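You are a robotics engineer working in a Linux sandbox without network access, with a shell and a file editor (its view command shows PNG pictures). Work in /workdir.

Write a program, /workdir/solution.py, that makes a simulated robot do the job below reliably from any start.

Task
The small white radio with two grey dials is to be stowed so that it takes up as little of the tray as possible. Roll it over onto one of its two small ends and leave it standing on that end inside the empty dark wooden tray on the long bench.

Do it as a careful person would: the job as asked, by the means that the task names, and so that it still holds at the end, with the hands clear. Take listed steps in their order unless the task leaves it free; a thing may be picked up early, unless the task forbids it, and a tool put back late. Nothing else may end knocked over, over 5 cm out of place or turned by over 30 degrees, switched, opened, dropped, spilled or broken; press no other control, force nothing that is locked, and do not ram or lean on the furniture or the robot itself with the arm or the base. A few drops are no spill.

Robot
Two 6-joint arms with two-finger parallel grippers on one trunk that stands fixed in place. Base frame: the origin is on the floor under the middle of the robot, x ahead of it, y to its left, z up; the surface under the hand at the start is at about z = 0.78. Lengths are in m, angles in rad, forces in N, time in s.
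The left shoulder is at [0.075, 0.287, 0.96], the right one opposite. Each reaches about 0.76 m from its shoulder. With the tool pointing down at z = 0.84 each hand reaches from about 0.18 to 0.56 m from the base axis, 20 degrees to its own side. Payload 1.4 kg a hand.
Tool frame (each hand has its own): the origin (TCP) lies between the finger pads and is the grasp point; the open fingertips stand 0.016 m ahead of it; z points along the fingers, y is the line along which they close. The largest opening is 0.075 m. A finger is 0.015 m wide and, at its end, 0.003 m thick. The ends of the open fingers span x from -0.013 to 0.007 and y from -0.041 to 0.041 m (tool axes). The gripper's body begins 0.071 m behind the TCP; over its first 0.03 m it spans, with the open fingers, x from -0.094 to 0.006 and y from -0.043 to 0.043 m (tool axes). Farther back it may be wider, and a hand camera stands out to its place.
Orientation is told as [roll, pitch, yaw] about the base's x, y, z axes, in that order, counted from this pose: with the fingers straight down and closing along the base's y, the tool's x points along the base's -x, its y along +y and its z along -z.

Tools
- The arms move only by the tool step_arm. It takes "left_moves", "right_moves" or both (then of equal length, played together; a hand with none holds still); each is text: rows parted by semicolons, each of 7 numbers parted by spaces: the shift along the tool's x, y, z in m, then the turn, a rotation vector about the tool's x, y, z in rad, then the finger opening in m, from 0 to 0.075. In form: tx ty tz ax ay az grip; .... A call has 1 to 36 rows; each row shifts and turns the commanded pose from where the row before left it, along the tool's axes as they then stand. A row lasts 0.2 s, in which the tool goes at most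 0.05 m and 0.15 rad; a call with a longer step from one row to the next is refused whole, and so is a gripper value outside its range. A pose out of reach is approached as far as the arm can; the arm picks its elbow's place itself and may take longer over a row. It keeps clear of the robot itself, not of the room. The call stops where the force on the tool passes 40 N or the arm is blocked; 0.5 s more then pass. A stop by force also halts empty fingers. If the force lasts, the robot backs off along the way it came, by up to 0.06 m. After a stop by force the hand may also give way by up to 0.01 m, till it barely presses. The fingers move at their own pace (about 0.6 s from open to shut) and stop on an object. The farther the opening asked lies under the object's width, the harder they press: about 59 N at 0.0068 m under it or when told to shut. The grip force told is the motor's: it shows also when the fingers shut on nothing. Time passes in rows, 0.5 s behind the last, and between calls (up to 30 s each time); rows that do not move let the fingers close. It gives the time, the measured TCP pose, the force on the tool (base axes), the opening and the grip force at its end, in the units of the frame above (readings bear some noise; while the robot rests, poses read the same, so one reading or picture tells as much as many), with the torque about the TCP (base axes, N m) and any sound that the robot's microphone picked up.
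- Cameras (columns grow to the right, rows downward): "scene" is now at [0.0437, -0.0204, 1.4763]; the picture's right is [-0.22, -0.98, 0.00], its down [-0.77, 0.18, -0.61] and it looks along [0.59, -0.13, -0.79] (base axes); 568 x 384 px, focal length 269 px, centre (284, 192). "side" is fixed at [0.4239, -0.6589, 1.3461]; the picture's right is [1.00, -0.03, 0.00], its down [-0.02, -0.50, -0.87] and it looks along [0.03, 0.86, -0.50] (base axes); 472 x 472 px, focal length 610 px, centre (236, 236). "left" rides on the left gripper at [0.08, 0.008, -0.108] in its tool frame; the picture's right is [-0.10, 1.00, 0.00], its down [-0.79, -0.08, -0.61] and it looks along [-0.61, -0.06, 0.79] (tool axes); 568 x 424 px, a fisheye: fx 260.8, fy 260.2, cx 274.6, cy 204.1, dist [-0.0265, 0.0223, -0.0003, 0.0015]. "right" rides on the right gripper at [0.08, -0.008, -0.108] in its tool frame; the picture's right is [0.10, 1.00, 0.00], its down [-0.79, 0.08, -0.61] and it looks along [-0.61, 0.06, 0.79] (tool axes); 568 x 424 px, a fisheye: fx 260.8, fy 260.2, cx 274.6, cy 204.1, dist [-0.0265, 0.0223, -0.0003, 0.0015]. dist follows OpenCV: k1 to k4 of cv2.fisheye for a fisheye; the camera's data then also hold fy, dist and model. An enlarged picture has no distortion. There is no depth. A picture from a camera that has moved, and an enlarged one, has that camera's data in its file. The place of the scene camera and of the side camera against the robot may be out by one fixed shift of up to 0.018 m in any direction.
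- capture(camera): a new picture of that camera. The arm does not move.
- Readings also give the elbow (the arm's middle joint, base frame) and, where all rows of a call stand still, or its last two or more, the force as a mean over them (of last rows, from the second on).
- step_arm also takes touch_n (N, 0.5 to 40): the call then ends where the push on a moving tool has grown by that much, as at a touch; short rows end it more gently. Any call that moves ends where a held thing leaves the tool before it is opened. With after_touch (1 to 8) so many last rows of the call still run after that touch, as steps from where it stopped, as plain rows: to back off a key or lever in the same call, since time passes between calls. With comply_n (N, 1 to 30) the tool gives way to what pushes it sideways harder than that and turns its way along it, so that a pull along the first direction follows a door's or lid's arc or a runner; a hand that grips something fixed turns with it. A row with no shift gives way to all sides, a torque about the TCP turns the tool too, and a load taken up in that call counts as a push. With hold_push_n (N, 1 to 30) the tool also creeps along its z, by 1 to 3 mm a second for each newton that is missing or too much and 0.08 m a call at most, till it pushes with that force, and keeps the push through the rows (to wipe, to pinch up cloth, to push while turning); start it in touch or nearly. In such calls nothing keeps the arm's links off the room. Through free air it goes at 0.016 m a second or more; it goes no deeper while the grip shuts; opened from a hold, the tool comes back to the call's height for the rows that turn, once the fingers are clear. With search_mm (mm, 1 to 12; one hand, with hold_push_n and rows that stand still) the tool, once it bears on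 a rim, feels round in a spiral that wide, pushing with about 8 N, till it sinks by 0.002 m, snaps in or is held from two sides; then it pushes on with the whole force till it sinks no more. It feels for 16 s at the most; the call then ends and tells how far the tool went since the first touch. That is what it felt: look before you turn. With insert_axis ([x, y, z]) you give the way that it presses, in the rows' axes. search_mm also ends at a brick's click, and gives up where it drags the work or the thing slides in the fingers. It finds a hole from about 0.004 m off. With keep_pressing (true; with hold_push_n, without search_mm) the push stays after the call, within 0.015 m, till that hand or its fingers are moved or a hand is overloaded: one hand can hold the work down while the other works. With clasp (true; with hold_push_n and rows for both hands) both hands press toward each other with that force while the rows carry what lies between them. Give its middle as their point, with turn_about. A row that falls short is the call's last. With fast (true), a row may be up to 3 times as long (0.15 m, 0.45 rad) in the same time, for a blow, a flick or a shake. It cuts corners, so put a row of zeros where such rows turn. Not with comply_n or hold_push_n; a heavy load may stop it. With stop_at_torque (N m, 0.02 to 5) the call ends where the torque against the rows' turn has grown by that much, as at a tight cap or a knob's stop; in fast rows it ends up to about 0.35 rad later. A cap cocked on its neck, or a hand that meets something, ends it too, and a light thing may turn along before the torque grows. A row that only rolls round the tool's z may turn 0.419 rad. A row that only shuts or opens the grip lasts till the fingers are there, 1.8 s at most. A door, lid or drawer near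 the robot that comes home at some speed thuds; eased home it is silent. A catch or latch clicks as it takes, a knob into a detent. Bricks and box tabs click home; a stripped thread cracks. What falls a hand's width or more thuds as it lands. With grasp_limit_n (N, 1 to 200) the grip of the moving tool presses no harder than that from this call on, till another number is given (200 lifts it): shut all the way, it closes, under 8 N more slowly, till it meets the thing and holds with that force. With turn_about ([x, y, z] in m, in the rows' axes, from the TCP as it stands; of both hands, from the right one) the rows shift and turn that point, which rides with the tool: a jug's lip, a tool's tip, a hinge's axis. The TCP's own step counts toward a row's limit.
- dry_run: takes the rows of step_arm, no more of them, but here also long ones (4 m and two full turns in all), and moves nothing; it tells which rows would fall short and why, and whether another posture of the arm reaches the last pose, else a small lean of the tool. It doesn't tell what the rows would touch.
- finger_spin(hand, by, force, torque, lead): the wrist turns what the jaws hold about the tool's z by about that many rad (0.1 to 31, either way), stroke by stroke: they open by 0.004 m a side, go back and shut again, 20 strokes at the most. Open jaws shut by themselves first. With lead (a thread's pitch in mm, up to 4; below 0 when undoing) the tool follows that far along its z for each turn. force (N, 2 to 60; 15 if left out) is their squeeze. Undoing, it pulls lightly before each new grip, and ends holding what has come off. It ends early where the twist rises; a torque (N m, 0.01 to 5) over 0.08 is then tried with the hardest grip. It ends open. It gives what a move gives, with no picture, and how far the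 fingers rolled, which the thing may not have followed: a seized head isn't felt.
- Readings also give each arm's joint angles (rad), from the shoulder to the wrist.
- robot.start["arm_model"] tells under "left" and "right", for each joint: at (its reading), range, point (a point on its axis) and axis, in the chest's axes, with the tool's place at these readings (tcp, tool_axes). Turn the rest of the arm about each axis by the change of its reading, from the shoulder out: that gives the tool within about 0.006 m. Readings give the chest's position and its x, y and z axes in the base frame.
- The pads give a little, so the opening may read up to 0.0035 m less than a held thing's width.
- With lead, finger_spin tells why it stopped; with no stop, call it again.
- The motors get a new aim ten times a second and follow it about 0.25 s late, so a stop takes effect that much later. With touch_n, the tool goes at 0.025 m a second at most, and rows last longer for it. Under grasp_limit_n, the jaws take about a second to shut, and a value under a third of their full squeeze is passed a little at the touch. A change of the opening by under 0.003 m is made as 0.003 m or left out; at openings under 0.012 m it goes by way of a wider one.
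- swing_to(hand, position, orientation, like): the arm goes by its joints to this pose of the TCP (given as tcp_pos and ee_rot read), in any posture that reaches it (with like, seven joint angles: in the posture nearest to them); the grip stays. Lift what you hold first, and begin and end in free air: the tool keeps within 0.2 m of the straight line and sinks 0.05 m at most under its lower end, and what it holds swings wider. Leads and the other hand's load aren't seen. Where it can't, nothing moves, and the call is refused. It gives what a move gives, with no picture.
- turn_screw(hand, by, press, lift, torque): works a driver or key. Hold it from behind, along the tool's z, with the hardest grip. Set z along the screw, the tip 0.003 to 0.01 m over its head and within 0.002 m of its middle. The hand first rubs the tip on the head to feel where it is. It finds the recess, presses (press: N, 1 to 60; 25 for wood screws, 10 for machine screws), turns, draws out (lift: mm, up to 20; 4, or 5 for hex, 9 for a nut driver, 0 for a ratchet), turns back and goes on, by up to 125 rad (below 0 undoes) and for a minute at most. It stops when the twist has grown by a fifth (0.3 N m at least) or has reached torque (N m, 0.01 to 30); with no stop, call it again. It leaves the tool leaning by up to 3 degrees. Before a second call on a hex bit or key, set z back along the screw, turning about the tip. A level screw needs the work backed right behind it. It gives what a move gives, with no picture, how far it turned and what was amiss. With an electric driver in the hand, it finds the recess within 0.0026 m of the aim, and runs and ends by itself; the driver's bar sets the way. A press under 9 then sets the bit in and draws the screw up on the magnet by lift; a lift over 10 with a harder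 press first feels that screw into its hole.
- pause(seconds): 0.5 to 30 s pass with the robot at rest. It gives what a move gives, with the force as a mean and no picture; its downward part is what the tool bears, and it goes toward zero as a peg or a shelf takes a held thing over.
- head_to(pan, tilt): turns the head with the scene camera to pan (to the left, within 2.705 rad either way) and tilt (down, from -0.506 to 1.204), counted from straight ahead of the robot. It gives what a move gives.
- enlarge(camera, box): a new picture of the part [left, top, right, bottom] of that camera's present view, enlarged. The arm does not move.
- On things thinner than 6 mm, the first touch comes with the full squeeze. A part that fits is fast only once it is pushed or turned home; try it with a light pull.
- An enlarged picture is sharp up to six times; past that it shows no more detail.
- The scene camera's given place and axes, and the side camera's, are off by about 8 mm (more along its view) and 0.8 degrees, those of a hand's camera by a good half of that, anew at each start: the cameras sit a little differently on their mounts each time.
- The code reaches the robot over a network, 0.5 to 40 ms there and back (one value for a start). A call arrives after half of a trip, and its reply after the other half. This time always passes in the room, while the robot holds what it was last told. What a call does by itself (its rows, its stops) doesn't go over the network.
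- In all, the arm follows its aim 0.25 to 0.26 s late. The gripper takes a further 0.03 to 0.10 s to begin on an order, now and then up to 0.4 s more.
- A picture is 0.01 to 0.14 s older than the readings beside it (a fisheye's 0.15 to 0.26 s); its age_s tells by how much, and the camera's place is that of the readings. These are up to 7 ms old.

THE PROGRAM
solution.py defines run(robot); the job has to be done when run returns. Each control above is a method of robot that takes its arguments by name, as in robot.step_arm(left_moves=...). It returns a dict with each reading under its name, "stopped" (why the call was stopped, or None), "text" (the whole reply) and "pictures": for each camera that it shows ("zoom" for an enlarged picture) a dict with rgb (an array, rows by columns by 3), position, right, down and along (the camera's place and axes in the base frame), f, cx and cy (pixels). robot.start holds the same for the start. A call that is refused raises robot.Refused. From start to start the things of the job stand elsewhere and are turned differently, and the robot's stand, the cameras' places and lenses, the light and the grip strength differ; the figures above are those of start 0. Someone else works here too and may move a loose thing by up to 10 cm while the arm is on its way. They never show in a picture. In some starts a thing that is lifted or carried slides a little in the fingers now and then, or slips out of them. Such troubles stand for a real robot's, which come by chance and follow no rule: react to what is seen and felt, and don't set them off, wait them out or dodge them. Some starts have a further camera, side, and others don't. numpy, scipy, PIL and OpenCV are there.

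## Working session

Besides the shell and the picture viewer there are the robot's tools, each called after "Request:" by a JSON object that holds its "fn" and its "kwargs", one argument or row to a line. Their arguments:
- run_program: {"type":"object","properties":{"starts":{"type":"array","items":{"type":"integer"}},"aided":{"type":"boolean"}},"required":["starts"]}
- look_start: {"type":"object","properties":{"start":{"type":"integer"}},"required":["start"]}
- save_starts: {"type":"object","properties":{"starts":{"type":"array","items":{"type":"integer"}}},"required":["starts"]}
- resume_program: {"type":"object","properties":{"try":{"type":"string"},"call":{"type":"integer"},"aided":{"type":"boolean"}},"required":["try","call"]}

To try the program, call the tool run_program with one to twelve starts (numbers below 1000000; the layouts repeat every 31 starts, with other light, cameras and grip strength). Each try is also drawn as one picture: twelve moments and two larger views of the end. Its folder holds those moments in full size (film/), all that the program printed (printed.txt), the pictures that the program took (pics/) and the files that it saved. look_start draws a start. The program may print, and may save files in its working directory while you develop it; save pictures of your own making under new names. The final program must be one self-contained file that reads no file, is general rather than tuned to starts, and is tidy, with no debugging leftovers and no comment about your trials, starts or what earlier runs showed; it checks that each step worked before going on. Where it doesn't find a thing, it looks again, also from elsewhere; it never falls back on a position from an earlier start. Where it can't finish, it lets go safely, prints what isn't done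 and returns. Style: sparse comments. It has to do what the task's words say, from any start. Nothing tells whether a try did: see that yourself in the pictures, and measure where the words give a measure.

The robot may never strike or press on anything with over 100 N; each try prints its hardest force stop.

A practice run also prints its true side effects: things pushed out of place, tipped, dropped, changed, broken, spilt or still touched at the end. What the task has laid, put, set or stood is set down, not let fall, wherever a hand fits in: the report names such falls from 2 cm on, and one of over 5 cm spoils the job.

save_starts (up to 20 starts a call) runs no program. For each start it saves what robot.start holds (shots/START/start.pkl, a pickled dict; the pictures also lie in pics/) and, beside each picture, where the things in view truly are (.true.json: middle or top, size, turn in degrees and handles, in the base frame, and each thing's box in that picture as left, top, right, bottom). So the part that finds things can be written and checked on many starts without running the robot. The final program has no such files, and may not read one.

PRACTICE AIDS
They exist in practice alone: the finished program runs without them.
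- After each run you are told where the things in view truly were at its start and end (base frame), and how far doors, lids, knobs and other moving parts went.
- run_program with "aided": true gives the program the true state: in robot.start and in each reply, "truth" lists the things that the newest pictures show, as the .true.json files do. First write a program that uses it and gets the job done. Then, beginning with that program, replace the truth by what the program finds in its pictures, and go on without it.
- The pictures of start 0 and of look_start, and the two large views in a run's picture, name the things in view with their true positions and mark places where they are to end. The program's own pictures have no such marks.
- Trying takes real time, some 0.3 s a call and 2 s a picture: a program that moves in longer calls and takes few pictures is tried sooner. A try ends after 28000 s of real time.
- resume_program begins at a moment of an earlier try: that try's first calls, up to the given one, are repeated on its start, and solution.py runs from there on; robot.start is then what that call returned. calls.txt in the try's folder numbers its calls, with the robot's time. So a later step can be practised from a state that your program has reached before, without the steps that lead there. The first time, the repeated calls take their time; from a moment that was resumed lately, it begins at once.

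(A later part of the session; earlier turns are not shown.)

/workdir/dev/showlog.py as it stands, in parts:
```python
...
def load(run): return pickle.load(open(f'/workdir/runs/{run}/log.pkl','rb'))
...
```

```bash
cd /workdir && cat src/a_base.py src/b_kin.py src/f_survey.py
```

```text
"""Roll the white radio onto one of its small ends and stand it inside the wooden tray."""
import itertools
from collections import namedtuple

import cv2
import numpy as np
from scipy import ndimage
from scipy.spatial.transform import Rotation

BENCH = 0.78
UP = np.array([0.0, 0.0, 1.0])

# Rounded boxes. The radio's x runs along it, its y across its faces, its z toward the dials.
Shape = namedtuple("Shape", "half radius")
RADIO = Shape(np.array([0.075, 0.030, 0.035]), 0.018)
TRAY = Shape(np.array([0.125, 0.135, 0.0275]), 0.004)
DIAL_TOPS = np.array([[-0.033, -0.003, 0.052], [0.033, -0.003, 0.052]])
DIAL_RADIUS = 0.011
RADIO_WEIGHT = 5.0
TRAY_WALL = 0.010
TRAY_FLOOR = 0.004
WOOD = np.array([168.0, 125.0, 77.0])

OPEN = 0.075
FINGERTIP = 0.016
TOOL_DOWN = np.diag([-1.0, 1.0, -1.0])
WRIST_IN_TOOL = np.array([-0.044, 0.0, -0.1663])


class Setback(Exception):
    """A step did not work out."""


# ---------------------------------------------------------------- poses

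def pose(rotation=None, position=(0, 0, 0)):
    result = np.eye(4)
    if rotation is not None:
        result[:3, :3] = rotation
    result[:3, 3] = position
    return result


def turn(vector):
    return Rotation.from_rotvec(vector).as_matrix()


def turn_between(a, b):
    """The smallest rotation that takes direction a to direction b."""
    axis = np.cross(a, b)
    length = np.linalg.norm(axis)
    return turn(axis / max(length, 1e-9) * np.arctan2(length, a @ b))


def shifted(poses, offset):
    result = np.array(poses)
    result[..., :3, 3] += offset
    return result


def transform(poses, points):
    return points @ np.swapaxes(poses[..., :3, :3], -1, -2) + poses[..., None, :3, 3]


def local(frame, points):
    return (points - frame[:3, 3]) @ frame[:3, :3]


def difference(a, b):
    """Shift and rotation vector that lead from pose a to pose b, in a's axes."""
    step = np.linalg.inv(a) @ b
    return step[:3, 3], Rotation.from_matrix(step[:3, :3]).as_rotvec()


def gap(a, b):
    return tuple(np.linalg.norm(part) for part in difference(a, b))


def unit(vectors):
    return vectors / np.maximum(np.linalg.norm(vectors, axis=-1, keepdims=True), 1e-12)


def lattice(extent, pitch, heights=(0.0,)):
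    line = np.arange(-extent, extent + pitch / 2, pitch)
    return np.array(list(itertools.product(line, line, heights)))


def box_distance(points, half, radius=0.0):
    excess = np.abs(points) - (half - radius)
    outside = np.linalg.norm(np.maximum(excess, 0), axis=-1)
    return outside + np.minimum(excess.max(axis=-1), 0) - radius


# ---------------------------------------------------------------- arm

class Kinematics:
    """Closed-form kinematics of one arm; joint vectors leave out the robot's fixed third entry."""
    MOVING = [0, 1, 3, 4, 5, 6]
    STIFFNESS = np.array([80.0, 80.0, 80.0, 10.0, 10.0, 10.0])
    FRICTION = np.array([0.0035, 0.010, 0.006, 0.005, 0.006, 0.004])
    UPRIGHT = np.array([0, 0, 1, 1, 1, 0]) * np.pi / 2

    def __init__(self, model, chest):
        self.axes = unit(np.array(model["axis"])[self.MOVING])
        self.points = np.array(model["point"])[self.MOVING] + chest
        self.at = np.array(model["at"])[self.MOVING]
        self.limits = np.array(model["range"])[self.MOVING]
        self.tool = pose(Rotation.from_matrix(np.array(model["tool_axes"]).T).as_matrix(),
                         np.array(model["tcp"]) + chest)
        moves = self._moves(self.UPRIGHT)
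        points = np.array([transform(m, p[None])[0] for m, p in zip(moves, self.points)])
        axes = np.array([m[:3, :3] @ a for m, a in zip(moves, self.axes)])
        wrist = transform(moves[-1] @ self.tool, WRIST_IN_TOOL[None])[0]
        self.signs = np.sign([axes[0, 2], axes[4, 0], -axes[5, 2]])
        self.base = np.append(points[0, :2], points[1, 2])
        self.shoulder = points[1, 0] - points[0, 0]
        self.upper = points[2, 2] - points[1, 2]
        forearm = points[3] - points[2]
        self.fore, self.crook = np.hypot(forearm[0], forearm[2]), np.arctan2(forearm[2], forearm[0])
        self.drop = points[3, 2] - wrist[2]

    def _moves(self, joints):
        moves, total = [], np.eye(4)
        for axis, point, change in zip(self.axes, self.points, np.clip(joints, *self.limits.T) - self.at):
            rotation = turn(axis * change)
            total = total @ pose(rotation, point - rotation @ point)
            moves.append(total)
        return moves

    def forward(self, joints):
        return self._moves(joints)[-1] @ self.tool

    def inverse(self, tools):
        """Joint angles for tool poses, their margin to the limits (rad), and the wrist motors' places."""
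        x, z = tools[..., :3, 0], tools[..., :3, 2]
        wrist = transform(tools, WRIST_IN_TOOL[None])[..., 0, :]
        radial = unit((wrist - self.base) * [1, 1, 0])
        pitch = np.arctan2(-(z * radial).sum(-1), -z[..., 2])
        sideways = np.arcsin(np.clip((z * np.cross(UP, radial)).sum(-1), -1, 1))
        cos, sin = np.cos(pitch)[..., None], np.sin(pitch)[..., None]
        ahead = cos * radial - sin * UP
        roll = np.arctan2(-(x * np.cross(z, ahead)).sum(-1), -(x * ahead).sum(-1))
        knuckle = wrist + self.drop * (sin * radial + cos * UP)
        out = ((knuckle - self.base) * radial).sum(-1) - self.shoulder
        height = knuckle[..., 2] - self.base[2]
        cos_bend = (out ** 2 + height ** 2 - self.upper ** 2 - self.fore ** 2) / (2 * self.upper * self.fore)
        bend = np.arccos(np.clip(cos_bend, -1, 1))
        lean = np.arctan2(out, height) - np.arctan2(self.fore * np.sin(bend), self.upper + self.fore * np.cos(bend))
        elbow = bend + self.crook
        joints = np.stack([self.signs[0] * np.arctan2(radial[..., 1], radial[..., 0]), lean, elbow,
                           pitch - lean - elbow + np.pi, self.signs[1] * sideways + np.pi / 2,
                           self.signs[2] * roll], axis=-1)
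        margin = np.minimum(joints - self.limits[:, 0], self.limits[:, 1] - joints).min(-1)
        margin = np.minimum(margin, 4 * (0.95 - cos_bend))
        return joints, margin, np.stack([knuckle, wrist + 0.065 * ahead], axis=-2)

    def sag(self, joints, load):
        """How far each joint gives way under a weight (N) in the fingers."""
        moves = self._moves(joints)
        held = (moves[-1] @ self.tool @ [0, 0, 0.015, 1])[:3]
        levers = [m[:3, :3] @ axis @ np.cross(UP, held - transform(m, point[None])[0])
                  for m, axis, point in zip(moves, self.axes, self.points)]
        return load * np.array(levers) / self.STIFFNESS

    def eased(self, tools, margin=0.12):
        """The tool poses, each tipped outward about its TCP as far as it takes to be well within reach."""
        tips = np.arange(0, 0.5, 0.02).reshape(-1, *[1] * (tools.ndim - 2))
        spins = tips[..., None] * np.cross(unit((tools[..., :3, 3] - self.base) * [1, 1, 0]), UP)
        options = np.array([tools] * len(tips))
        options[..., :3, :3] = turn(spins.reshape(-1, 3)).reshape(*spins.shape, 3) @ tools[..., :3, :3]
        best = np.argmax(np.minimum(self.inverse(options)[1], margin) - 0.4 * tips, axis=0)
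        return np.take_along_axis(options, best[None, ..., None, None], axis=0)[0]

    def heading(self, tool):
        return self.signs[0] * self.inverse(tool)[0][0]

    def retracted(self, heading):
        """A pose close to the shoulder, high above everything on the bench."""
        rotation = turn(heading * UP)
        return pose(rotation @ TOOL_DOWN, rotation @ [0.24, 0, 1.01] + self.base * [1, 1, 0])

    def path(self, *waypoints):
        """Tool poses that lead through the waypoints, evenly spaced in the joints."""
        joints = self.inverse(np.array(waypoints))[0]
        poses = []
        for a, b in zip(joints, joints[1:]):
            probe = [self.forward(q) for q in np.linspace(a, b, 5)]
            steps = np.array([gap(p, q) for p, q in zip(probe, probe[1:])]) / [0.032, 0.11]
            count = max(1, int(np.ceil(max(4 * steps.max(), np.abs(b - a).max() / 0.1))))
            poses += [self.forward(q) for q in np.linspace(a, b, count + 1)[1:]]
        return np.array(poses)


# ---------------------------------------------------------------- surveying

HEAD_POSES = [(0.0, 0.98), (-0.5, 0.9), (0.5, 0.9), (0.0, 1.2), (0.0, 0.7)]


def enlarged(robot, camera, view, centre, size):
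    half = view.focal[0] * size / np.linalg.norm(centre - view.eye) * np.array([1.4, 1.0])
    half = np.minimum(half, view.size / 2 - 1)
    middle = np.clip(view.project(centre), half, view.size - half)
    box = [int(value) for value in (*(middle - half), *(middle + half))]
    return View(robot.enlarge(camera=camera, box=box)["pictures"]["zoom"], *view.covers, correction=view.correction)


def find_tray(view, enough=0.6):
    fits = [refine_tray(view, guess) for _, guess in tray_candidates(view)[:3]]
    best = max(fits, key=lambda sighting: sighting.found[0], default=None)
    return best.pose if best and best.found[0] > enough else None


def find_radio(robot, camera, view):
    """The first sure sighting among the white patches, or else the best of the fair ones."""
    fits = []
    for _, guess in radio_candidates(view)[:3]:
        close_up = enlarged(robot, camera, view, guess[:3, 3], 0.14)
        for finder, handicap in ((flat_radio, 0.0), (leaning_radio, 0.1)):
            sighting = finder(close_up, guess[:3, 3])
            fits.append((conviction(sighting) - handicap, sighting.pose))
            if fits[-1][0] > 0.95:
                return sighting.pose
    score, radio = max(fits, key=lambda entry: entry[0], default=(0, None))
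    return radio if score > 0.72 else None


def on_bench(tray):
    return levelled(pose(tray[:3, :3], [*tray[:2, 3], BENCH + TRAY.half[2]]))


def clutter_map(view, tray, radio):
    """A function that tells for low points whether something other than tray or radio lies under them."""
    bare = view.maps["wood"].copy()
    for model, thing in ((TRAY_MODEL, tray), (RADIO_MODEL, radio)):
        for part in model:
            rim, normals = outline(part, thing, view.eye)
            cv2.fillConvexPoly(bare, view.project(rim + 0.015 * normals).astype(np.int32), 1.0)
    bare = cv2.blur(bare, (5, 5))

    def clutter(points):
        feet = points * [1, 1, 0] + BENCH * UP
        return (1 - view.sample(bare, view.project(feet))) * ramp(points[..., 2] - BENCH, 0.1, 0.05)

    return clutter


def viewpoints(robot, hands):
    """Camera names and pictures: from the head, then with the arms farther aside, then from the hands."""
    for turned_out in (ASIDE, 1.0):
        for hand in hands.values():
            hand.park(turned_out=turned_out)
        for pan, tilt in HEAD_POSES:
            robot.head_to(pan=pan, tilt=tilt)
            yield "scene", robot.capture(camera="scene")["pictures"]["scene"]
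    for hand in hands.values():
        hand.park(turned_out=0.0)
        yield hand.side, robot.capture(camera=hand.side)["pictures"][hand.side]
        hand.park()


def survey(robot, hands):
    """Find tray and radio, from one viewpoint after another."""
    tray, correction = None, np.zeros(3)
    for camera, picture in viewpoints(robot, hands):
        seen = find_tray(View(picture))
        if seen is not None:
            # The tray stands on the bench, which shows by how much the camera's height is out.
            tray = on_bench(seen)
            correction = (tray - seen)[:3, 3]
        if tray is None:
            continue
        view = View(picture, tray_cover(tray), correction=correction)
        radio = find_radio(robot, camera, view)
        if radio is None:
            continue
        room = Room(tray, radio, clutter_map(view, tray, radio))
        resting = levelled(radio)
        drop = underside(resting) - room.floor(resting[:3, 3])
        if abs(drop) < 0.02 and gap(resting, radio)[1] < 0.08:
            room.radio = shifted(resting, -drop * UP)
        return room
    raise Setback("the tray is not to be seen" if tray is None else "the radio is not to be seen")


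def stands_in(tray, radio, slant=0.0, doubt=0.005):
    """Whether the radio is upright on one end, on the tray's floor and within its walls."""
    relative = np.linalg.inv(tray) @ radio
    return (abs(relative[2, 0]) > np.cos(slant + 0.1)
            and abs(underside(relative) + TRAY.half[2] - TRAY_FLOOR) < doubt
            and inside_tray(tray, transform(radio, RADIO_CORNERS)).min() > -0.008)
```

```bash
cd /workdir && cat src/c_plan.py
```

```text
# ---------------------------------------------------------------- planning

def hand_spheres():
    """Spheres (x, y, z, radius) in the tool frame that cover the open hand and its camera."""
    edges = [((0.004, 0.040, 0.014, 0.003), (0.0, 0.053, -0.060, 0.010)),
             ((-0.008, 0.040, 0.014, 0.003), (-0.084, 0.052, -0.058, 0.009))]
    finger = [tuple(sphere) for tip, root in edges for sphere in np.linspace(tip, root, 6)]
    finger.append((-0.045, 0.054, -0.058, 0.010))
    body = [(x, y, -0.086, 0.015) for x in (-0.007, -0.032, -0.057, -0.082) for y in (0.0, 0.03)]
    rest = [(-0.044, 0, -0.125, 0.033), (-0.044, 0, -0.17, 0.035), (0.088, 0, -0.118, 0.026),
            (0.055, 0, -0.122, 0.012), (0.02, 0, -0.125, 0.012)]
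    mirrored = [(x, -y, z, r) for x, y, z, r in finger + body if y]
    return np.array(finger + body + rest + mirrored)


HAND = hand_spheres()
FINGERS = np.abs(HAND[:, 1]) > 0.035
PADS = np.array(list(itertools.product((-0.013, 0.007), (-OPEN / 2, OPEN / 2), (FINGERTIP, 0.0, -0.02, -0.04))))
CAMERA = np.array([[0.08, 0.0, -0.108]])
RADIO_CORNERS = np.array(list(itertools.product((-1, 1), repeat=3))) * RADIO.half
RADIO_EXTENT = np.vstack([RADIO_CORNERS, *(DIAL_TOPS + [0, side * DIAL_RADIUS, 0] for side in (-1, 1))])
RADIO_BELTS = np.vstack([RADIO_CORNERS * [length, 1, 1] for length in (0.2, 0.6)] + [RADIO_EXTENT])
MOUNT = (np.array([0.0, 0.0, 0.45]), np.array([0.15, 0.45, 0.45]))
RIM = BENCH + 2 * TRAY.half[2]
CARRY_HEIGHT = RIM + 0.045
HOVER = 0.03
STANDOFF = 0.085
STEPS_BACK = (0.02, 0.04, 0.06, STANDOFF)
AMPLE = 0.3

# `grip` is the tool's pose in the radio's frame, `goal` the pose in which the radio is to be left.
Plan = namedtuple("Plan", "side grip goal ease score drags", defaults=[False])


def dial_distance(points):
    """Distance of points, given in the radio's frame, from the nearer dial."""
    radial = np.hypot(np.abs(points[..., 0]) - DIAL_TOPS[1, 0], points[..., 1] - DIAL_TOPS[1, 1]) - DIAL_RADIUS
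    axial = np.abs(points[..., 2] - DIAL_TOPS[1, 2] + 0.01) - 0.01
    return np.hypot(np.maximum(radial, 0), np.maximum(axial, 0)) + np.minimum(np.maximum(radial, axial), 0)


def radio_distance(points, rounding=0.0):
    return np.minimum(box_distance(points, RADIO.half, rounding), dial_distance(points))


def inside_tray(tray, points):
    """How far points lie inside the tray's walls, seen from above."""
    return -box_distance(local(tray, points)[..., :2], TRAY.half[:2] - TRAY_WALL)


def wall_distance(tray, points):
    above = local(tray, points)[..., 2] - TRAY.half[2]
    beside = np.abs(inside_tray(tray, points) + TRAY_WALL / 2) - TRAY_WALL / 2
    return np.hypot(np.maximum(above, 0), np.maximum(beside, 0)) + np.minimum(np.maximum(above, beside), 0)


def underside(radios):
    return transform(radios, RADIO_EXTENT)[..., 2].min(-1)


def top_axis(radio):
    """Index and sign of the radio's own axis that points up."""
    index = int(np.argmax(np.abs(radio[2, :3])))
    return index, np.sign(radio[2, index])


def levelled(thing):
    index, sign = top_axis(thing)
    return pose(turn_between(sign * thing[:3, index], UP) @ thing[:3, :3], thing[:3, 3])


def backed_off(tools, distance=STANDOFF):
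    return shifted(tools, -distance * tools[..., :3, 2])


def raised(arm, tools, grip):
    """The tool poses, moved up as far as it takes for the hand and the radio in it to pass over the tray."""
    for _ in range(2):
        hand = (transform(tools, HAND[:, :3])[..., 2] - HAND[:, 3]).min(-1)
        lowest = np.minimum(underside(tools @ np.linalg.inv(grip)), hand)
        tools = arm.eased(shifted(tools, np.maximum(CARRY_HEIGHT - lowest, 0)[..., None] * UP))
    return tools


def straddles(grips, dial_room=0.014):
    """Whether the open hand, at these poses in the radio's frame, touches neither body nor dials."""
    spheres = transform(grips, HAND[:, :3])
    body, dials = box_distance(spheres, RADIO.half) - HAND[:, 3], dial_distance(spheres) - HAND[:, 3]
    return np.all((body > np.where(FINGERS, 0.001, 0.012)) & (dials > np.where(FINGERS, 0.004, dial_room)), axis=-1)


def centred(tools, radio):
    """The tool poses, each moved across to where both open fingers keep farthest from the radio."""
    options = np.array([shifted(tools, step * tools[:, :3, 1]) for step in np.linspace(-0.008, 0.008, 33)])
    room = box_distance(local(radio, transform(options, PADS)), *RADIO).min(-1)
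    return options[np.argmax(room, axis=0), np.arange(len(tools))]


def squared(grip):
    """The grip once the shut fingers have brought the radio into line between them."""
    closing = np.round(grip[:3, 1])
    return pose(turn_between(grip[:3, 1], closing) @ grip[:3, :3], grip[:3, 3] * (1 - np.abs(closing)))


class Room:
    """Tray and radio on the bench. `clutter` tells for points how likely something else stands there."""

    def __init__(self, tray, radio, clutter):
        self.tray, self.radio, self.clutter = tray, radio, clutter

    def floor(self, points):
        return BENCH + TRAY_FLOOR * (inside_tray(self.tray, points) > 0)

    def distance(self, points):
        return np.min([wall_distance(self.tray, points), box_distance(points - MOUNT[0], MOUNT[1]),
                       points[..., 2] - self.floor(points)], axis=0)

    def ease(self, arm, tools):
        """1 where the arm has ample room in its joints and around the hand, 0 or less where it has none."""
        _, margin, motors = arm.inverse(tools)
        hand = (self.distance(transform(tools, HAND[:, :3])) - HAND[:, 3]).min(-1)
        clearance = np.minimum(hand, self.distance(motors).min(-1) - 0.045)
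        return np.minimum(np.minimum(margin / 0.2, (clearance - 0.005) / 0.02), 1)

    def clearance(self, arm, tools):
        """The distance of the empty hand and the wrist from the radio and everything else."""
        points = np.concatenate([transform(tools, HAND[:, :3]), arm.inverse(tools)[2]], axis=-2)
        distance = np.minimum(self.distance(points), radio_distance(local(self.radio, points)))
        return (distance - [*HAND[:, 3], 0.045, 0.045]).min(-1)

    def route(self, arm, start, end):
        """A path for the empty hand, bent up and toward the shoulder to keep well off radio and tray."""
        path = arm.path(start, end)
        along = np.arange(1, len(path) + 1)[:, None] / len(path)
        arch = np.minimum(1, 3 * np.minimum(along, 1 - along))
        inward = unit((arm.base - path[:, :3, 3]) * [1, 1, 0])

        def bent(size):
            return arm.eased(shifted(path, arch * (size[0] * UP + size[1] * inward)), margin=0.0)

        def cost(size):
            tools = bent(size)
            closeness = np.maximum(0.07 - self.clearance(arm, tools), 0) / 0.02
            return np.sum(closeness ** 2 + (np.minimum(arm.inverse(tools)[1], 0) / 0.05) ** 2) + sum(size)

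        return arm.path(start, *bent(min(itertools.product((0, 0.03, 0.06, 0.09), repeat=2), key=cost))[::-3][::-1])

    def way_over(self, arm, start, end, grip):
        """A path over the tray's rim for the loaded hand, to above its end. It rolls only as far as it must."""
        radio = np.linalg.inv(grip)
        turning = np.concatenate([start[None], arm.path(start, raised(arm, end, grip))])
        centres = (turning @ radio)[:, :3, 3] - arm.base
        headings = np.arctan2(centres[:, 1], centres[:, 0])
        turning[:, :3, :3] = turn(np.outer(headings[-1] - headings, UP)) @ turning[:, :3, :3]
        turning = raised(arm, shifted(turning, (end @ radio - turning @ radio)[:, :3, 3]), grip)
        first = max(np.flatnonzero(self.ease(arm, turning[:-1]) < AMPLE) + 1, default=0)
        return raised(arm, arm.path(start, turning[first]), grip)

    def way_round(self, arm, start, end, grip):
        """A path that rolls the radio about its middle, down at the end's height as far as the walls allow."""
        radio = np.linalg.inv(grip)
        tools = np.concatenate([start[None], arm.path(start, end)])
        radios = tools @ radio
        offsets = np.linspace(radios[0, :3, 3], radios[-1, :3, 3], len(tools)) - radios[:, :3, 3]
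        offsets[:, 2] = underside(radios[-1]) - underside(radios)
        lifts = np.arange(0, 0.1, 0.005)
        options = arm.eased(np.array([shifted(tools, offsets + lift * UP) for lift in lifts]), margin=0.04)
        walls = wall_distance(self.tray, transform(options @ radio, RADIO_BELTS)).min(-1) - 0.028
        hands = self.distance(transform(options, HAND[:, :3])) - HAND[:, 3] - 0.02
        motors = self.distance(arm.inverse(options)[2]) - 0.06
        room = np.minimum(walls, np.concatenate([hands, motors], axis=-1).min(-1))
        needed = (lifts[:, None] * (room < min(room[0, -1], 0) - 0.001)).max(0)
        needed[0] = -offsets[0, 2]
        steps = np.arange(len(tools))
        heights = np.maximum((needed - 0.012 * np.abs(steps[:, None] - steps)).max(1), 0)
        tools = arm.eased(shifted(tools, offsets + heights[:, None] * UP), margin=0.04)
        return arm.path(start, *tools[2:-1:2], end)


def hooking(grasp, radio, side):
    """Poses that lead the fingers past sides with little room to spare.

    The hand is canted, lays the lower finger against its side of the radio and then straightens as it goes in."""
    index, sign = top_axis(radio)
    up, across = sign * radio[:3, index], side * grasp[:3, 1]
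    tips = backed_off(grasp, -FINGERTIP)
    steepness = -grasp[:3, 2] @ up
    depth = RADIO.half[index] + 0.002 - (tips - radio)[:3, 3] @ up
    tips = backed_off(tips, depth / steepness)
    canted = pose(turn(0.25 * np.cross(up, across)) @ tips[:3, :3], tips[:3, 3])
    return backed_off(np.array([shifted(canted, 0.009 * across + 0.025 * up), shifted(canted, 0.009 * across),
                                shifted(canted, -0.007 * across),
                                shifted(backed_off(tips, -min(depth, 0.012) / steepness), -0.006 * across)]), FINGERTIP)


def grips(radio, shallow=0.0):
    """Tool poses in the radio's frame that keep off the dials, each with the end to go on top and a merit."""
    index, sign = top_axis(radio)
    axes = np.eye(3)
    closing = axes[2] if index == 1 else axes[1]
    if index == 0:
        sides = [(sign, face * axes[2], np.radians(np.arange(20, 91, 10))) for face in (-1, 1)]
    else:
        sides = [(end, sign * axes[index], np.radians(np.arange(0, 76, 5))) for end in (-1, 1)]
    for end, near, leans in sides:
        for lean, flip, offset in itertools.product(leans, (-1, 1), (0.0, 0.01, 0.02, 0.03, 0.04)):
            z = -np.cos(lean) * near - np.sin(lean) * end * axes[0]
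            y = flip * closing
            for height in shallow + np.array([0.004, 0.007, 0.010]):
                grip = pose(np.column_stack([np.cross(y, z), y, z]), end * offset * axes[0] + height * near)
                if straddles(np.array([backed_off(grip, distance) for distance in (0, 0.02, 0.04)]), 0.02).all():
                    yield grip, end, -4 * offset - 150 * offset ** 2 - 10 * height - 20 * shallow
                    break


def standing_goals(room, end):
    """Poses of the radio on its end inside the tray, with a merit for lying near the middle."""
    upright = turn_between(np.array([end, 0.0, 0.0]), UP)
    offsets = lattice(0.05, 0.025, [TRAY_FLOOR + RADIO.half[0] - TRAY.half[2]])
    turns = [turn(yaw * UP) @ upright for yaw in np.radians(np.arange(0, 360, 10))]
    goals = [pose(rotation, place) for place in transform(room.tray, offsets) for rotation in turns]
    return np.array(goals), np.repeat(-4 * np.linalg.norm(offsets[:, :2], axis=1), len(turns))


def slanted(goals, grip, slant):
    """The goals, tipped onto an edge so that the hand comes in more steeply."""
    tipped = goals @ pose(turn(slant * unit(np.cross(goals[0, 2, :3], grip[:3, 2]))))
    return shifted(tipped, (underside(goals) - underside(tipped))[:, None] * UP)


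def grasp_rating(arm, room, radios, grip):
    """The ease of gripping radios so, and a merit for square fingers, a free view and distance from clutter."""
    grasps = radios @ grip
    nearest = arm.eased(grasps)
    tools = arm.eased(np.array([backed_off(nearest, step) for step in (0, *STEPS_BACK)]))
    tipped = np.linalg.norm(tools[0] - grasps, axis=(-2, -1)) / np.sqrt(2)
    ease = np.minimum(room.ease(arm, tools).min(0), 1 - tipped / 0.3)
    ease = ease * straddles(np.linalg.inv(radios) @ tools[:3]).all(0)
    skewed = np.linalg.norm((tools[0] - grasps)[..., :3, 1], axis=-1)
    sight = np.linspace(transform(grasps, CAMERA)[..., 0, :], radios[..., :3, 3], 20)
    blocked = wall_distance(room.tray, sight).min(0) < 0.005
    crowded = room.clutter(transform(grasps, HAND[:, :3])).mean(-1)
    return ease, -15 * skewed ** 2 - 0.3 * blocked - crowded


def way_out(grip, up):
    """Poses in the radio's frame that draw the open hand off it, and upward where body and dials leave room."""
    for slope in (0.8, 0.4, 0.0):
        way = np.array([shifted(backed_off(grip, step), slope * step * up) for step in STEPS_BACK])
        if straddles(way).all():
            break
    return way


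def place_ease(arm, room, goals, grip):
    """The ease of setting the radio down at these goals and of leaving it there."""
    up = goals[..., 2, :3].reshape(-1, 3)[0]
    tools = [grip, shifted(grip, HOVER * up), *way_out(grip, up)]
    return room.ease(arm, np.array([goals @ tool for tool in tools])).min(0)


def best_goal(side, arm, room, grip, goals, merits, cap=1.0):
    """The plan with the goal that suits this grip best, or None. Ease counts up to `cap`."""
    reachable = arm.inverse(goals @ grip)[1] > 0
    if not reachable.any():
        return None
    goals, merits = goals[reachable], merits[reachable]
    eases = place_ease(arm, room, goals, grip)
    scores = np.minimum(eases, cap) + 0.2 * eases + merits
    best = np.argmax(np.where(eases > 0, scores, -np.inf))
    return Plan(side, grip, goals[best], min(eases[best], cap), scores[best]) if eases[best] > 0 else None


def plans(arms, room, goals_for, shallow=0.0):
    """For each grip and arm that can take the radio, the best of the goals for the end that is gripped."""
    for grip, end, grip_merit in grips(room.radio, shallow):
        for side, arm in arms.items():
            ease, merit = grasp_rating(arm, room, room.radio, grip)
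            plan = ease > 0 and best_goal(side, arm, room, grip, *goals_for[end], cap=ease)
            if plan:
                camera_on_top = (plan.goal @ grip)[2, 0] > 0
                yield plan._replace(score=plan.score + 0.2 * ease + merit + grip_merit + 0.4 * camera_on_top)


def handy_places(arms, room, standing):
    """Free places on the bench, rated by how easily the radio could be stood in the tray from there."""
    lying = levelled(room.radio)
    spots = lattice(0.28, 0.04) + [0.45, 0.0, BENCH + lying[2, 3] - underside(lying)]
    turns = [turn(yaw * UP) @ lying[:3, :3] for yaw in np.radians(np.arange(0, 360, 20))]
    places = np.array([pose(rotation, spot) for spot in spots if 0.3 < spot[0] < 0.6 for rotation in turns])
    around = transform(places, np.vstack([RADIO_CORNERS * 1.2, RADIO_CORNERS * [0.4, 1.4, 1.4]]))
    around[..., 2] = BENCH
    places = places[(inside_tray(room.tray, around).max(-1) < -0.05) & (room.clutter(around).max(-1) < 0.5)]
    merits = np.full(len(places), -np.inf)
    for grip, end, grip_merit in grips(lying):
        for side, arm in arms.items():
            reachable = arm.inverse(places @ grip)[1] > 0.15
            finish = reachable.any() and end * grip[0, 0] > 0 and best_goal(side, arm, room, grip, *standing[end])
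            if finish:
                ease, merit = grasp_rating(arm, room, places[reachable], grip)
                merit += np.where(np.minimum(ease, finish.ease) > AMPLE, np.minimum(ease, finish.ease), -np.inf)
                merits[reachable] = np.maximum(merits[reachable], merit + grip_merit)
    merits -= 2 * np.linalg.norm(places[:, :3, 3] - lying[:3, 3], axis=1)
    return places[np.isfinite(merits)], merits[np.isfinite(merits)]


def drags(arms, room):
    """Plans that take the radio by the top strip of its sides and slide it off a wall."""
    index, sign = top_axis(room.radio)
    up, shifts = sign * np.eye(3)[index], lattice(0.04, 0.01)
    places = np.array([shifted(room.radio, shift) for shift in shifts])
    around = transform(places, RADIO_BELTS)
    walls = inside_tray(room.tray, around) + TRAY_WALL / 2
    here = len(places) // 2
    walls = np.minimum((walls * np.sign(walls[here].mean())).min(-1), 0.06)
    merits = 30 * walls - 5 * np.linalg.norm(shifts, axis=1) - room.clutter(around * [1, 1, 0]).max(-1)
    better = walls > walls[here] + 0.015
    if index == 0 or not better.any():
        return
    # A fingertip may come to rest on the rim, so the room for the hand is judged a little higher up.
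    for plan in plans(arms, room, dict.fromkeys((-1, 1), (places[better], merits[better])), RADIO.half[index] + 0.02):
        lean = abs(plan.grip[0, 2])
        pinch = shifted(plan.grip, (RADIO.half[index] - 0.007 - backed_off(plan.grip, -FINGERTIP)[:3, 3] @ up) * up)
        if lean < 0.75 and straddles(pinch):
            yield plan._replace(grip=pinch, score=plan.score - 2 * lean ** 2, drags=True)


def choose_plan(arms, room, failed_grasps):
    """Straight into the tray where that is easy, else first to a handier place on the bench or off a wall."""
    def merit(plan):
        repeats = sum(np.all(np.less(gap(room.radio @ plan.grip, grasp), (0.025, 0.2))) for grasp in failed_grasps)
        return plan.ease > AMPLE, plan.score - 0.1 * repeats ** 2

    standing = {end: standing_goals(room, end) for end in (-1, 1)}
    options = list(plans(arms, room, standing))
    if not any(plan.ease > AMPLE for plan in options):
        handy = handy_places(arms, room, standing)
        for shallow in (0.0, 0.012):
            options += plans(arms, room, {-1: handy, 1: handy}, shallow)
    flat = gap(levelled(room.radio), room.radio)[1] < 0.01
    if not any(plan.ease > AMPLE * flat for plan in options):
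        options += drags(arms, room)
    if not options:
        raise Setback("neither hand can get a grip on the radio where it lies")
    return max(options, key=merit)
```

```bash
cd /workdir && cat src/d1_cam.py src/d2_find.py; cat build.sh; grep -rn "out of reach" runs/043_start30/*.txt | head
```

```text
# ---------------------------------------------------------------- seeing

def ramp(values, low, high):
    return np.clip((values - low) / (high - low), 0, 1)


def materials(rgb):
    """How much each pixel looks like each material; the bench's wood sets white balance and exposure."""
    logs = np.log(rgb + 3)
    red, green, blue = logs.transpose(2, 0, 1)
    bench = (red - blue > 0.6) & (red - green < 0.46 * (red - blue)) & (green > np.log(60))
    usual = np.log(WOOD)
    red, green, blue = (logs - (np.median(logs[bench], axis=0) - usual if bench.sum() > 500 else 0)).transpose(2, 0, 1)
    warmth, light = red - blue, green - usual[1]
    redness = (red - green) / np.maximum(warmth, 0.2)
    neutral = ramp(warmth, 0.55, 0.35)
    pale = neutral * ramp(light, -0.7, -0.3)
    brown = ramp(warmth, 0.25, 0.45) * np.maximum(ramp(redness, 0.44, 0.52), ramp(light, -0.7, -1.0))
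    tray = brown * ramp(light, -0.2, -0.5) * ramp(light, -2.6, -2.1)
    return {"light": light, "neutral": neutral, "pale": pale, "white": neutral * ramp(light, -0.1, 0.25),
            "wood": (1 - neutral) * ramp(redness, 0.54, 0.46), "tray": tray,
            "finger": ramp(light, -0.2, -0.6) * ramp(red - green, 0.3, 0.15)}


class View:
    """A picture with its camera. Each cover gives the distance of points from a thing that hides others."""

    def __init__(self, picture, *covers, correction=(0, 0, 0)):
        axes = np.column_stack([picture["right"], picture["down"], picture["along"]])
        self.correction = correction
        self.pose = pose(Rotation.from_matrix(axes).as_matrix(), np.add(picture["position"], correction))
        self.eye = self.pose[:3, 3]
        self.focal = np.array([picture["f"], picture.get("fy", picture["f"])])
        self.centre = np.array([picture["cx"], picture["cy"]]) - 0.5
        self.fisheye = picture["dist"] if picture.get("model") == "fisheye" else None
        self.rgb = cv2.GaussianBlur(picture["rgb"].astype(np.float32), (0, 0), 0.8)
        self.size = np.array(self.rgb.shape[1::-1])
        self.maps = materials(self.rgb)
        self.covers = list(covers)

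    def project(self, points):
        rays = local(self.pose, points)
        across = np.maximum(np.linalg.norm(rays[..., :2], axis=-1, keepdims=True), 1e-9)
        theta = np.minimum(np.arctan2(across, rays[..., 2:]), 1.5)
        if self.fisheye is None:
            spread = np.tan(theta)
        else:
            spread = theta * np.polyval([*self.fisheye[::-1], 1], theta ** 2)
        return self.centre + self.focal * rays[..., :2] / across * spread

    def in_frame(self, pixels):
        lit = self.fisheye is None or np.linalg.norm(pixels - self.centre, axis=-1) < 1.1 * self.focal[0]
        return ((pixels > 2) & (pixels < self.size - 3)).all(-1) & lit

    def in_sight(self, points, *covers):
        rays = points[:, None] + np.arange(0.004, 0.36, 0.005)[:, None] * unit(self.eye - points)[:, None]
        before_eye = (self.eye - rays) @ self.pose[:3, 2] < 0
        seen = self.in_frame(self.project(points))
        for distance in (*self.covers, *covers):
            seen &= ~((distance(rays) < -0.001) & before_eye).any(-1)
        return seen

    def sample(self, image, pixels):
        flat = pixels.reshape(-1, 2).T[::-1]
        return ndimage.map_coordinates(image, flat, order=1).reshape(pixels.shape[:-1])

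    def likeness(self, material, points):
        return self.sample(self.maps[material], self.project(points))


def radio_cover(radio, margin=0.0):
    return lambda points: radio_distance(local(radio, points), RADIO.radius) - margin


def tray_cover(tray):
    return lambda points: wall_distance(tray, points) - 0.003


def rounded_box(shape):
    grid = np.array([p for p in itertools.product(range(6), repeat=3) if sum(p) == 5], float)
    octant = shape.half - shape.radius + shape.radius * unit(np.sin(grid * np.pi / 10))
    return np.vstack([octant * signs for signs in itertools.product((-1, 1), repeat=3)])


def dial(top):
    angles = np.linspace(0, 2 * np.pi, 24, endpoint=False)
    ring = top + DIAL_RADIUS * np.column_stack([np.cos(angles), np.sin(angles), 0 * angles])
    return np.vstack([ring, ring - (top[2] - RADIO.half[2]) * UP])


# A model is a list of convex parts; `brightness` tells if a part is lighter or darker than what is around it.
Part = namedtuple("Part", "points material brightness samples")
RADIO_MODEL = [Part(rounded_box(RADIO), "pale", 1, 100), *(Part(dial(top), "neutral", -1, 24) for top in DIAL_TOPS)]
FINGER_WEDGE = np.array([[-3, 37.5, 16], [-3, 40.5, 16], [-18, 37.5, 1], [0, 47, -12]]) / 1000
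FINGER_MODEL = [Part(FINGER_WEDGE * [1, side, 1], "finger", -1, 60) for side in (-1, 1)]
TRAY_MODEL = [Part(rounded_box(TRAY), "tray", 0, 160)]

# Per part, `seen` is the share of its outline that is in sight and `found` the share that lies on an edge.
Sighting = namedtuple("Sighting", "pose seen found")


def outline(part, thing, eye):
    """Points on a part's outline as seen from the eye, and the outward normals there (base frame)."""
    points = transform(thing, part.points)
    rays = points - eye
    sight = unit(unit(rays).mean(0))
    flat = rays @ turn_between(UP, sight)
    hull = cv2.convexHull((flat[:, :2] / np.maximum(flat[:, 2:], 1e-3)).astype(np.float32), returnPoints=False)
    loop = points[np.append(hull, hull[0])]
    lengths = np.cumsum([0, *np.linalg.norm(np.diff(unit(loop - eye), axis=0), axis=1)])
    places = (np.arange(part.samples) + 0.5) / part.samples * lengths[-1]
    rim = np.column_stack([np.interp(places, lengths, column) for column in loop.T])
    segment = np.searchsorted(lengths, places)
    normals = unit(np.cross(loop[segment] - loop[segment - 1], rim - eye))
    return rim, normals * np.sign(((rim - points.mean(0)) * normals).sum(-1))[:, None]


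def search(view, model, poses, offsets, band):
    """Each pose, shifted to where the main part's outline matches best, with its score; the best first."""
    part = model[0]._replace(samples=48)
    found = []
    for thing in poses:
        rim, normals = outline(part, thing, view.eye)
        inner = view.likeness(part.material, rim - band * normals + offsets[:, None])
        outer = view.likeness(part.material, rim + band * normals + offsets[:, None])
        core = view.likeness(part.material, (rim[::3] + rim.mean(0)) / 2 + offsets[:, None])
        scores = (inner * (1 - 0.7 * outer)).mean(-1) * (0.7 + 0.3 * core.mean(-1))
        found.append((scores.max(), shifted(thing, offsets[np.argmax(scores)])))
    return sorted(found, key=lambda match: -match[0])


def edges(view, part, rim, normals, reach):
    """Look along each normal for the part's edge. Gives direction, distance (px), strength and px per m."""
    pixels = view.project(rim)
    stretch = (view.project(rim + 0.001 * normals) - pixels) / 0.001
    directions, scale = unit(stretch), np.median(np.linalg.norm(stretch, axis=-1))
    span = int(max(3, reach * scale))
    steps = np.arange(-span - 4, span + 5)
    lines = pixels[:, None] + steps[:, None] * directions[:, None]

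    def either_side(material):
        values = ndimage.uniform_filter1d(view.sample(view.maps[material], lines), 3, axis=1)
        return values[:, 1:-7], values[:, 7:-1]

    inner_light, outer_light = either_side("light")
    inside, outside = either_side(part.material)
    contrast = ramp(part.brightness * (inner_light - outer_light), 0.1, 0.35)
    outside = np.maximum(1 - outside, contrast)
    colours = np.stack([view.sample(channel, lines) for channel in view.rgb.transpose(2, 0, 1)], axis=-1)
    slope = np.linalg.norm(np.gradient(colours, axis=1), axis=-1)
    before, middle, after = slope[:, 3:-5], slope[:, 4:-4], slope[:, 5:-3]
    peaks = (middle >= before) & (middle > after)
    strength = inside * outside * peaks * middle / (middle + 3) * view.in_frame(lines[:, 4:-4])
    best = np.arange(len(rim)), np.argmax(strength * (1 - 0.4 * (steps[4:-4] / span) ** 2), axis=1)
    fraction = 0.5 * (after - before)[best] / np.maximum((2 * middle - before - after)[best], 1e-6)
    distance = steps[4:-4][best[1]] + np.clip(fraction, -0.5, 0.5)
    return directions, distance, ramp(strength[best], 0.1, 0.5), scale


def fit(view, model, guess, spread, start=None, reach=0.012):
    """Fit a pose to the edges in a view. `spread` says how far it may shift and turn along its own axes."""
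    thing = guess if start is None else start
    prior = np.diag(1 / np.array(spread) ** 2)
    nudges = np.array([pose(turn(n[3:]), n[:3]) for n in np.eye(6) * 1e-4])
    for reach in np.geomspace(reach, 0.002, 8):
        own = [radio_cover(thing)] if model is RADIO_MODEL else []
        seen, found, terms = np.zeros(len(model)), np.zeros(len(model)), []
        for index, part in enumerate(model):
            rim, normals = outline(part, thing, view.eye)
            visible = view.in_sight(rim, *own)
            if visible.sum() < 4:
                continue
            rim, normals = rim[visible], normals[visible]
            directions, distance, strength, scale = edges(view, part, rim, normals, reach)
            moved = view.project(transform(thing @ nudges, local(thing, rim))) - view.project(rim)
            terms.append(((moved * directions).sum(-1).T / 1e-4, distance, strength,
                          np.full(len(rim), max(1.0, 0.3 * reach * scale))))
            seen[index] = visible.mean()
            found[index] = np.sum(strength * (np.abs(distance) < max(1.5, 0.0012 * scale))) / part.samples
        if not terms:
            break
        rows, misses, weights, tolerances = map(np.concatenate, zip(*terms))
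        away, step = np.concatenate(difference(guess, thing)), np.zeros(6)
        for _ in range(5):
            trust = weights / (1 + ((misses - rows @ step) / tolerances) ** 2) / (2 * tolerances) ** 2
            step = np.linalg.solve(rows.T * trust @ rows + prior, rows.T * trust @ misses - prior @ away)
        thing = thing @ pose(turn(step[3:]), step[:3])
    return Sighting(thing, seen, found)


def seeds(view, material, height, size, count):
    """Places over the bench where a patch of that size stands out in that material."""
    grid = np.stack(np.meshgrid(np.arange(0.18, 0.9, 0.01), np.arange(-0.7, 0.7, 0.01), height), axis=-1)[:, :, 0]
    amount = view.likeness(material, grid)
    contrast = ndimage.gaussian_filter(amount, size * 25) - ndimage.gaussian_filter(amount, size * 75)
    peaks = (contrast == ndimage.maximum_filter(contrast, 7)) & (contrast > 0.1)
    return grid[peaks][np.argsort(-contrast[peaks])[:count]]


def spun(thing, step, full_turn=180):
    return [pose(turn(yaw * UP) @ thing[:3, :3], thing[:3, 3]) for yaw in np.radians(np.arange(0, full_turn, step))]


def resting_spread(thing, shift, tilt, yaw):
    return [shift] * 3 + [yaw if axis == top_axis(thing)[0] else tilt for axis in range(3)]


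def tray_candidates(view):
    places = seeds(view, "tray", BENCH + TRAY.half[2], 0.25, 4)
    poses = [thing for place in places for thing in spun(pose(None, place), 7.5)]
    return search(view, TRAY_MODEL, poses, lattice(0.08, 0.01), 0.012)


def refine_tray(view, guess):
    """The best fit near the guess, trying both ways round for the long side."""
    spread = resting_spread(guess, 0.02, 0.012, 0.1)
    matches = search(view, TRAY_MODEL, spun(guess, 90), lattice(0.02, 0.005), 0.008)
    fits = [fit(view, TRAY_MODEL, shifted(match, offset), spread, reach=0.016)
            for _, match in matches for offset in lattice(0.025, 0.025)]
    return max(fits, key=lambda sighting: sighting.found[0])


def agreement(sighting):
    """The share of the outline that lies on an edge, less the share that is in sight but does not."""
    return 2 * sighting.found[0] - sighting.seen[0]


def tray_near(view, expected):
    """The best fit for a tray that should appear within a few centimetres of the expected pose."""
    spread = resting_spread(expected, 0.015, 0.06, 0.06)
    starts = [shifted(expected, offset) for offset in lattice(0.04, 0.02, (-0.02, 0.0, 0.02))]
    fits = [fit(view, TRAY_MODEL, expected, spread, start, 0.015) for start in starts]
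    return max(fits, key=lambda sighting: agreement(sighting) - 3 * gap(expected, sighting.pose)[0])


def bench_poses(view, place, up, step, full_turn=180):
    """The radio with its own direction `up` on top, at each heading, in line with that place and on the bench."""
    thing = pose(turn_between(up, UP))
    ray = (view.eye - place) / (view.eye - place)[2]
    return spun(shifted(thing, place + (BENCH - underside(thing) - place[2]) * ray), step, full_turn)


def radio_candidates(view):
    """The best match for each white patch of about the radio's size."""
    matches = []
    for place in seeds(view, "white", BENCH + 0.05, 0.08, 8):
        poses = [thing for up in np.eye(3) for thing in bench_poses(view, place, up, 15)]
        matches.append(search(view, RADIO_MODEL, poses, lattice(0.048, 0.008), 0.007)[0])
    return sorted(matches, key=lambda match: -match[0])


def conviction(sighting):
    """How well body and dials bear a sighting out."""
    dials = np.sum(sighting.found[1:] - 0.4 * sighting.seen[1:])
    return sighting.found[0] / max(sighting.seen[0], 0.7) + 0.25 * dials


def with_dials(view, body, spread, reach):
    """The best fit of the whole radio, over the four ways in which it fills that body."""
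    flips = (np.eye(3), *(turn(np.pi * axis) for axis in np.eye(3)))
    return max((fit(view, RADIO_MODEL, body @ pose(flip), spread, reach=reach) for flip in flips), key=conviction)


def flat_radio(view, place):
    """The best fit near that place for a radio that rests on an end, on a face or upright."""
    fits = []
    for up in np.eye(3):
        body = search(view, RADIO_MODEL, bench_poses(view, place, up, 7.5), lattice(0.048, 0.006), 0.005)[0][1]
        spread = resting_spread(body, 0.02, 0.015, 0.15)
        fits.append(with_dials(view, levelled(fit(view, RADIO_MODEL[:1], body, spread).pose), spread, 0.004))
    return max(fits, key=conviction)


def leaning_radio(view, place):
    """The best fit near that place for a radio at any slant."""
    ups = [np.array([np.sin(pitch), np.cos(pitch) * np.sin(roll), np.cos(pitch) * np.cos(roll)])
           for pitch in np.radians(np.arange(0, 76, 15)) for roll in np.radians(np.arange(-60, 91, 30))]
    matches = [match for up in ups for match in
               search(view, RADIO_MODEL, bench_poses(view, place, up, 15, 360), lattice(0.024, 0.008), 0.006)[:2]]
    spread = [0.012] * 3 + [0.3] * 3
    bodies = [fit(view, RADIO_MODEL[:1], body, spread).pose for _, body in sorted(matches, key=lambda m: -m[0])[:12]]
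    return max((with_dials(view, body, spread, 0.008) for body in bodies), key=conviction)


def radio_near(view, radio, expected, tolerance):
    """The best fit for a radio that should appear within the tolerance of the expected pose."""
    offsets = lattice(tolerance, tolerance / 7, np.linspace(-0.5, 0.5, 5) * tolerance)
    match = search(view, RADIO_MODEL, [expected], offsets, 0.005)[0][1]
    starts = [expected, *(shifted(match, offset) for offset in lattice(0.012, 0.012))]
    doubt = 0.035 if gap(levelled(radio), radio)[1] < 0.01 else 0.1
    fits = [fit(view, RADIO_MODEL, radio, [0.02] * 3 + [doubt] * 3, start) for start in starts]
    return max(fits, key=lambda sighting: conviction(sighting) - 0.1 * gap(expected, sighting.pose)[0] / tolerance)


def hand_distance(points, width):
    """Roughly the distance of points, given in the tool frame, from the fingers and the gripper's body."""
    x, y, depth = points[..., 0], np.abs(points[..., 1]) - width / 2, 0.017 - points[..., 2]
    fingers = np.max([-y, y - 0.005 - 0.36 * depth, x - 0.009, -x - 0.014 - depth, -depth, depth - 0.09], axis=0)
    plate = np.max([0.083 - depth, depth - 0.105, x - 0.006, -x - 0.1, np.abs(points[..., 1]) - 0.046], axis=0)
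    wrist = np.maximum(0.083 - depth, np.hypot(x + 0.04, points[..., 1]) - 0.042)
    return np.min([fingers, plate, wrist], axis=0)
#!/bin/bash
cd /workdir
if [ "$1" = final ]; then cat src/*.py > solution.py
elif [ "$1" = drops ]; then cat src/*.py dev/logwrap.py dev/drops.py | sed "s/\[DROPS\]/[$2]/" > solution.py
else cat src/*.py dev/logwrap.py $2 > solution.py; fi
python -m pyflakes solution.py 2>/dev/null; python -c "import ast;ast.parse(open('solution.py').read())"; wc -l solution.py
```

```bash
cd /workdir && cat dev/logwrap.py; ls runs | tail -20; python - <<'E'
import pickle,glob,re
for r in ['runs/043_start30','runs/040_start96']:
    L=pickle.load(open(r+'/log.pkl','rb'))
    print(type(L),len(L))
    n=0
    for i,e in enumerate(L):
        s=str(e)[:0]
        def find(o):
            if isinstance(o,str): return [o] if 'out of reach' in o else []
            if isinstance(o,dict): return [x for v in o.values() for x in find(v)]
            if isinstance(o,(list,tuple)): return [x for v in o for x in find(v)]
            return []
        t=find(e)
        if t:
            print(r,i,t[0][:900]); print('----'); n+=1
            if n>2: break
E
```

```text
# ---- development wrapper
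import pickle as _pickle, traceback as _tb
class _Log:
    def __init__(self, robot):
        self._r = robot; self.start = robot.start; self.Refused = robot.Refused; self.log = []; self.n = 0; self.last = robot.start
    def __getattr__(self, name):
        f = getattr(self._r, name)
        def call(**kw):
            r = f(**kw); self.n += 1
            e = {k: v for k, v in r.items() if k != 'pictures'}
            e['pictures'] = {c: {a: b for a, b in p.items() if a != 'rgb'} for c, p in r.get('pictures', {}).items()}
            self.log.append((self.n, name, kw, e)); self.last = r
            return r
        return call
    def mark(self, tag, **kw): self.log.append((self.n, 'mark', tag, kw))
def _wrap(cls, name):
    f = getattr(cls, name)
    def g(self, *a, **k):
        LOG.mark(name, side=self.hand.side, grip=self.grip, goal=self.goal, bias=self.bias, room_radio=self.room.radio, room_tray=self.room.tray, target=self.hand.target)
        try: return f(self, *a, **k)
        except Setback as e: LOG.mark('setback', why=str(e)); raise
        finally: LOG.mark('/' + name, grip=self.grip, goal=self.goal, bias=self.bias)
    setattr(cls, name, g)
for _n in [n for n in vars(Transfer) if not n.startswith('_') and n != 'carry_out' and callable(getattr(Transfer, n))]: _wrap(Transfer, _n)
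_fit = fit
def fit(view, model, *a, **k):
    s = _fit(view, model, *a, **k)
    if view.fisheye is not None and model is not FINGER_MODEL: LOG.mark('fit', model='radio' if model is RADIO_MODEL else 'tray', sighting=tuple(s))
    return s
_choose = choose_plan
def choose_plan(*a):
    p = _choose(*a); LOG.mark('plan', ease=p.ease); return p
_survey = survey
def survey(*a):
    LOG.mark('survey'); r = _survey(*a); LOG.mark('/survey', room_radio=r.radio, room_tray=r.tray); return r
_run = run
def run(robot):
    global LOG
    LOG = _Log(robot)
    try: _run(LOG)
    finally:
        s = {k: v for k, v in robot.start.items() if k != 'pictures'}
        s['pictures'] = {c: {a: b for a, b in p.items() if a != 'rgb'} for c, p in robot.start.get('pictures', {}).items()}
        _pickle.dump((s, LOG.log), open('log.pkl', 'wb'))
039_start91
039_start92
039_start93
039_start94
039_start95
039_start96
039_start97
040_start96
041_start1
041_start28
041_start3
042_start2
042_start28
042_start3
042_start30
043_start1
043_start28
043_start3
043_start30
044_start30
<class 'tuple'> 2
runs/043_start30 1 time_s: 128.0
left_tcp_pos: [0.2757, -0.0763, 0.845]
left_ee_rot: [0.017, 0.541, -3.139]
left_contact_force: [0.0, 0.2, 5.6]
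left_ft_torque: [0.18, 1.37, -0.09]
left_gripper_width: 0.0598
left_grip_force: 58.2
left_joint angles: [1.328, 0.581, 0.0, 1.831, 0.567, 2.089, -1.861]
left_elbow: [0.1, 0.14, 1.1811]
left hand out of reach, approached as far as the arm can: row 4 (row 4: the arm would meet the robot's body; short by 0.004 m and 0.0 rad)
right_tcp_pos: [0.2633, -0.4253, 1.0088]
right_ee_rot: [-0.005, -0.002, -0.55]
right_contact_force: [-0.1, -0.5, 0.2]
right_ft_torque: [-0.02, 0.04, 0.03]
right_gripper_width: 0.0751
right_grip_force: 0.0
right_joint angles: [-0.55, 0.044, 0.0, 1.667, 1.431, 1.576, 0.0]
right_elbow: [0.0871, -0.3159, 1.224]
left joints allow a turn about the tool's z of: [0.0, 0.0]
chest position: [0.0, 0.0002, 0.9599]
chest axes: [[1.0, 0.0, 0.0], [0.0, 1.0, 0.0]
----
<class 'tuple'> 2
runs/040_start96 1 time_s: 362.9
left_tcp_pos: [0.5465, -0.0382, 0.8781]
left_ee_rot: [-0.072, -0.88, 0.03]
left_contact_force: [-2.1, 1.5, -0.9]
left_mean force: [1.02, -0.68, 0.34]
left_ft_torque: [0.0, -0.06, 0.03]
left_gripper_width: 0.075
left_grip_force: 0.0
left_joint angles: [0.705, 0.822, 0.0, 1.264, 0.284, 2.051, 0.503]
left_elbow: [0.223, 0.162, 1.1401]
left hand out of reach, approached as far as the arm can: row 1 (row 1: the arm can't take that pose from this posture; short by 0.0 m and 0.07 rad)
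right_tcp_pos: [0.2646, -0.4256, 1.01]
right_ee_rot: [-0.002, -0.005, -0.55]
right_contact_force: [-0.2, 0.8, 0.4]
right_mean force: [-0.16, 0.08, 0.15]
right_ft_torque: [0.0, 0.03, 0.03]
right_gripper_width: 0.075
right_grip_force: 0.1
right_joint angles: [-0.55, 0.045, 0.0, 1.66, 1.433, 1.573, 0.0]
right_elbow: [0.0869, -0.3171, 1.224]
left joints allow a turn about the tool's z of: [2.618, -1.571]
----
```

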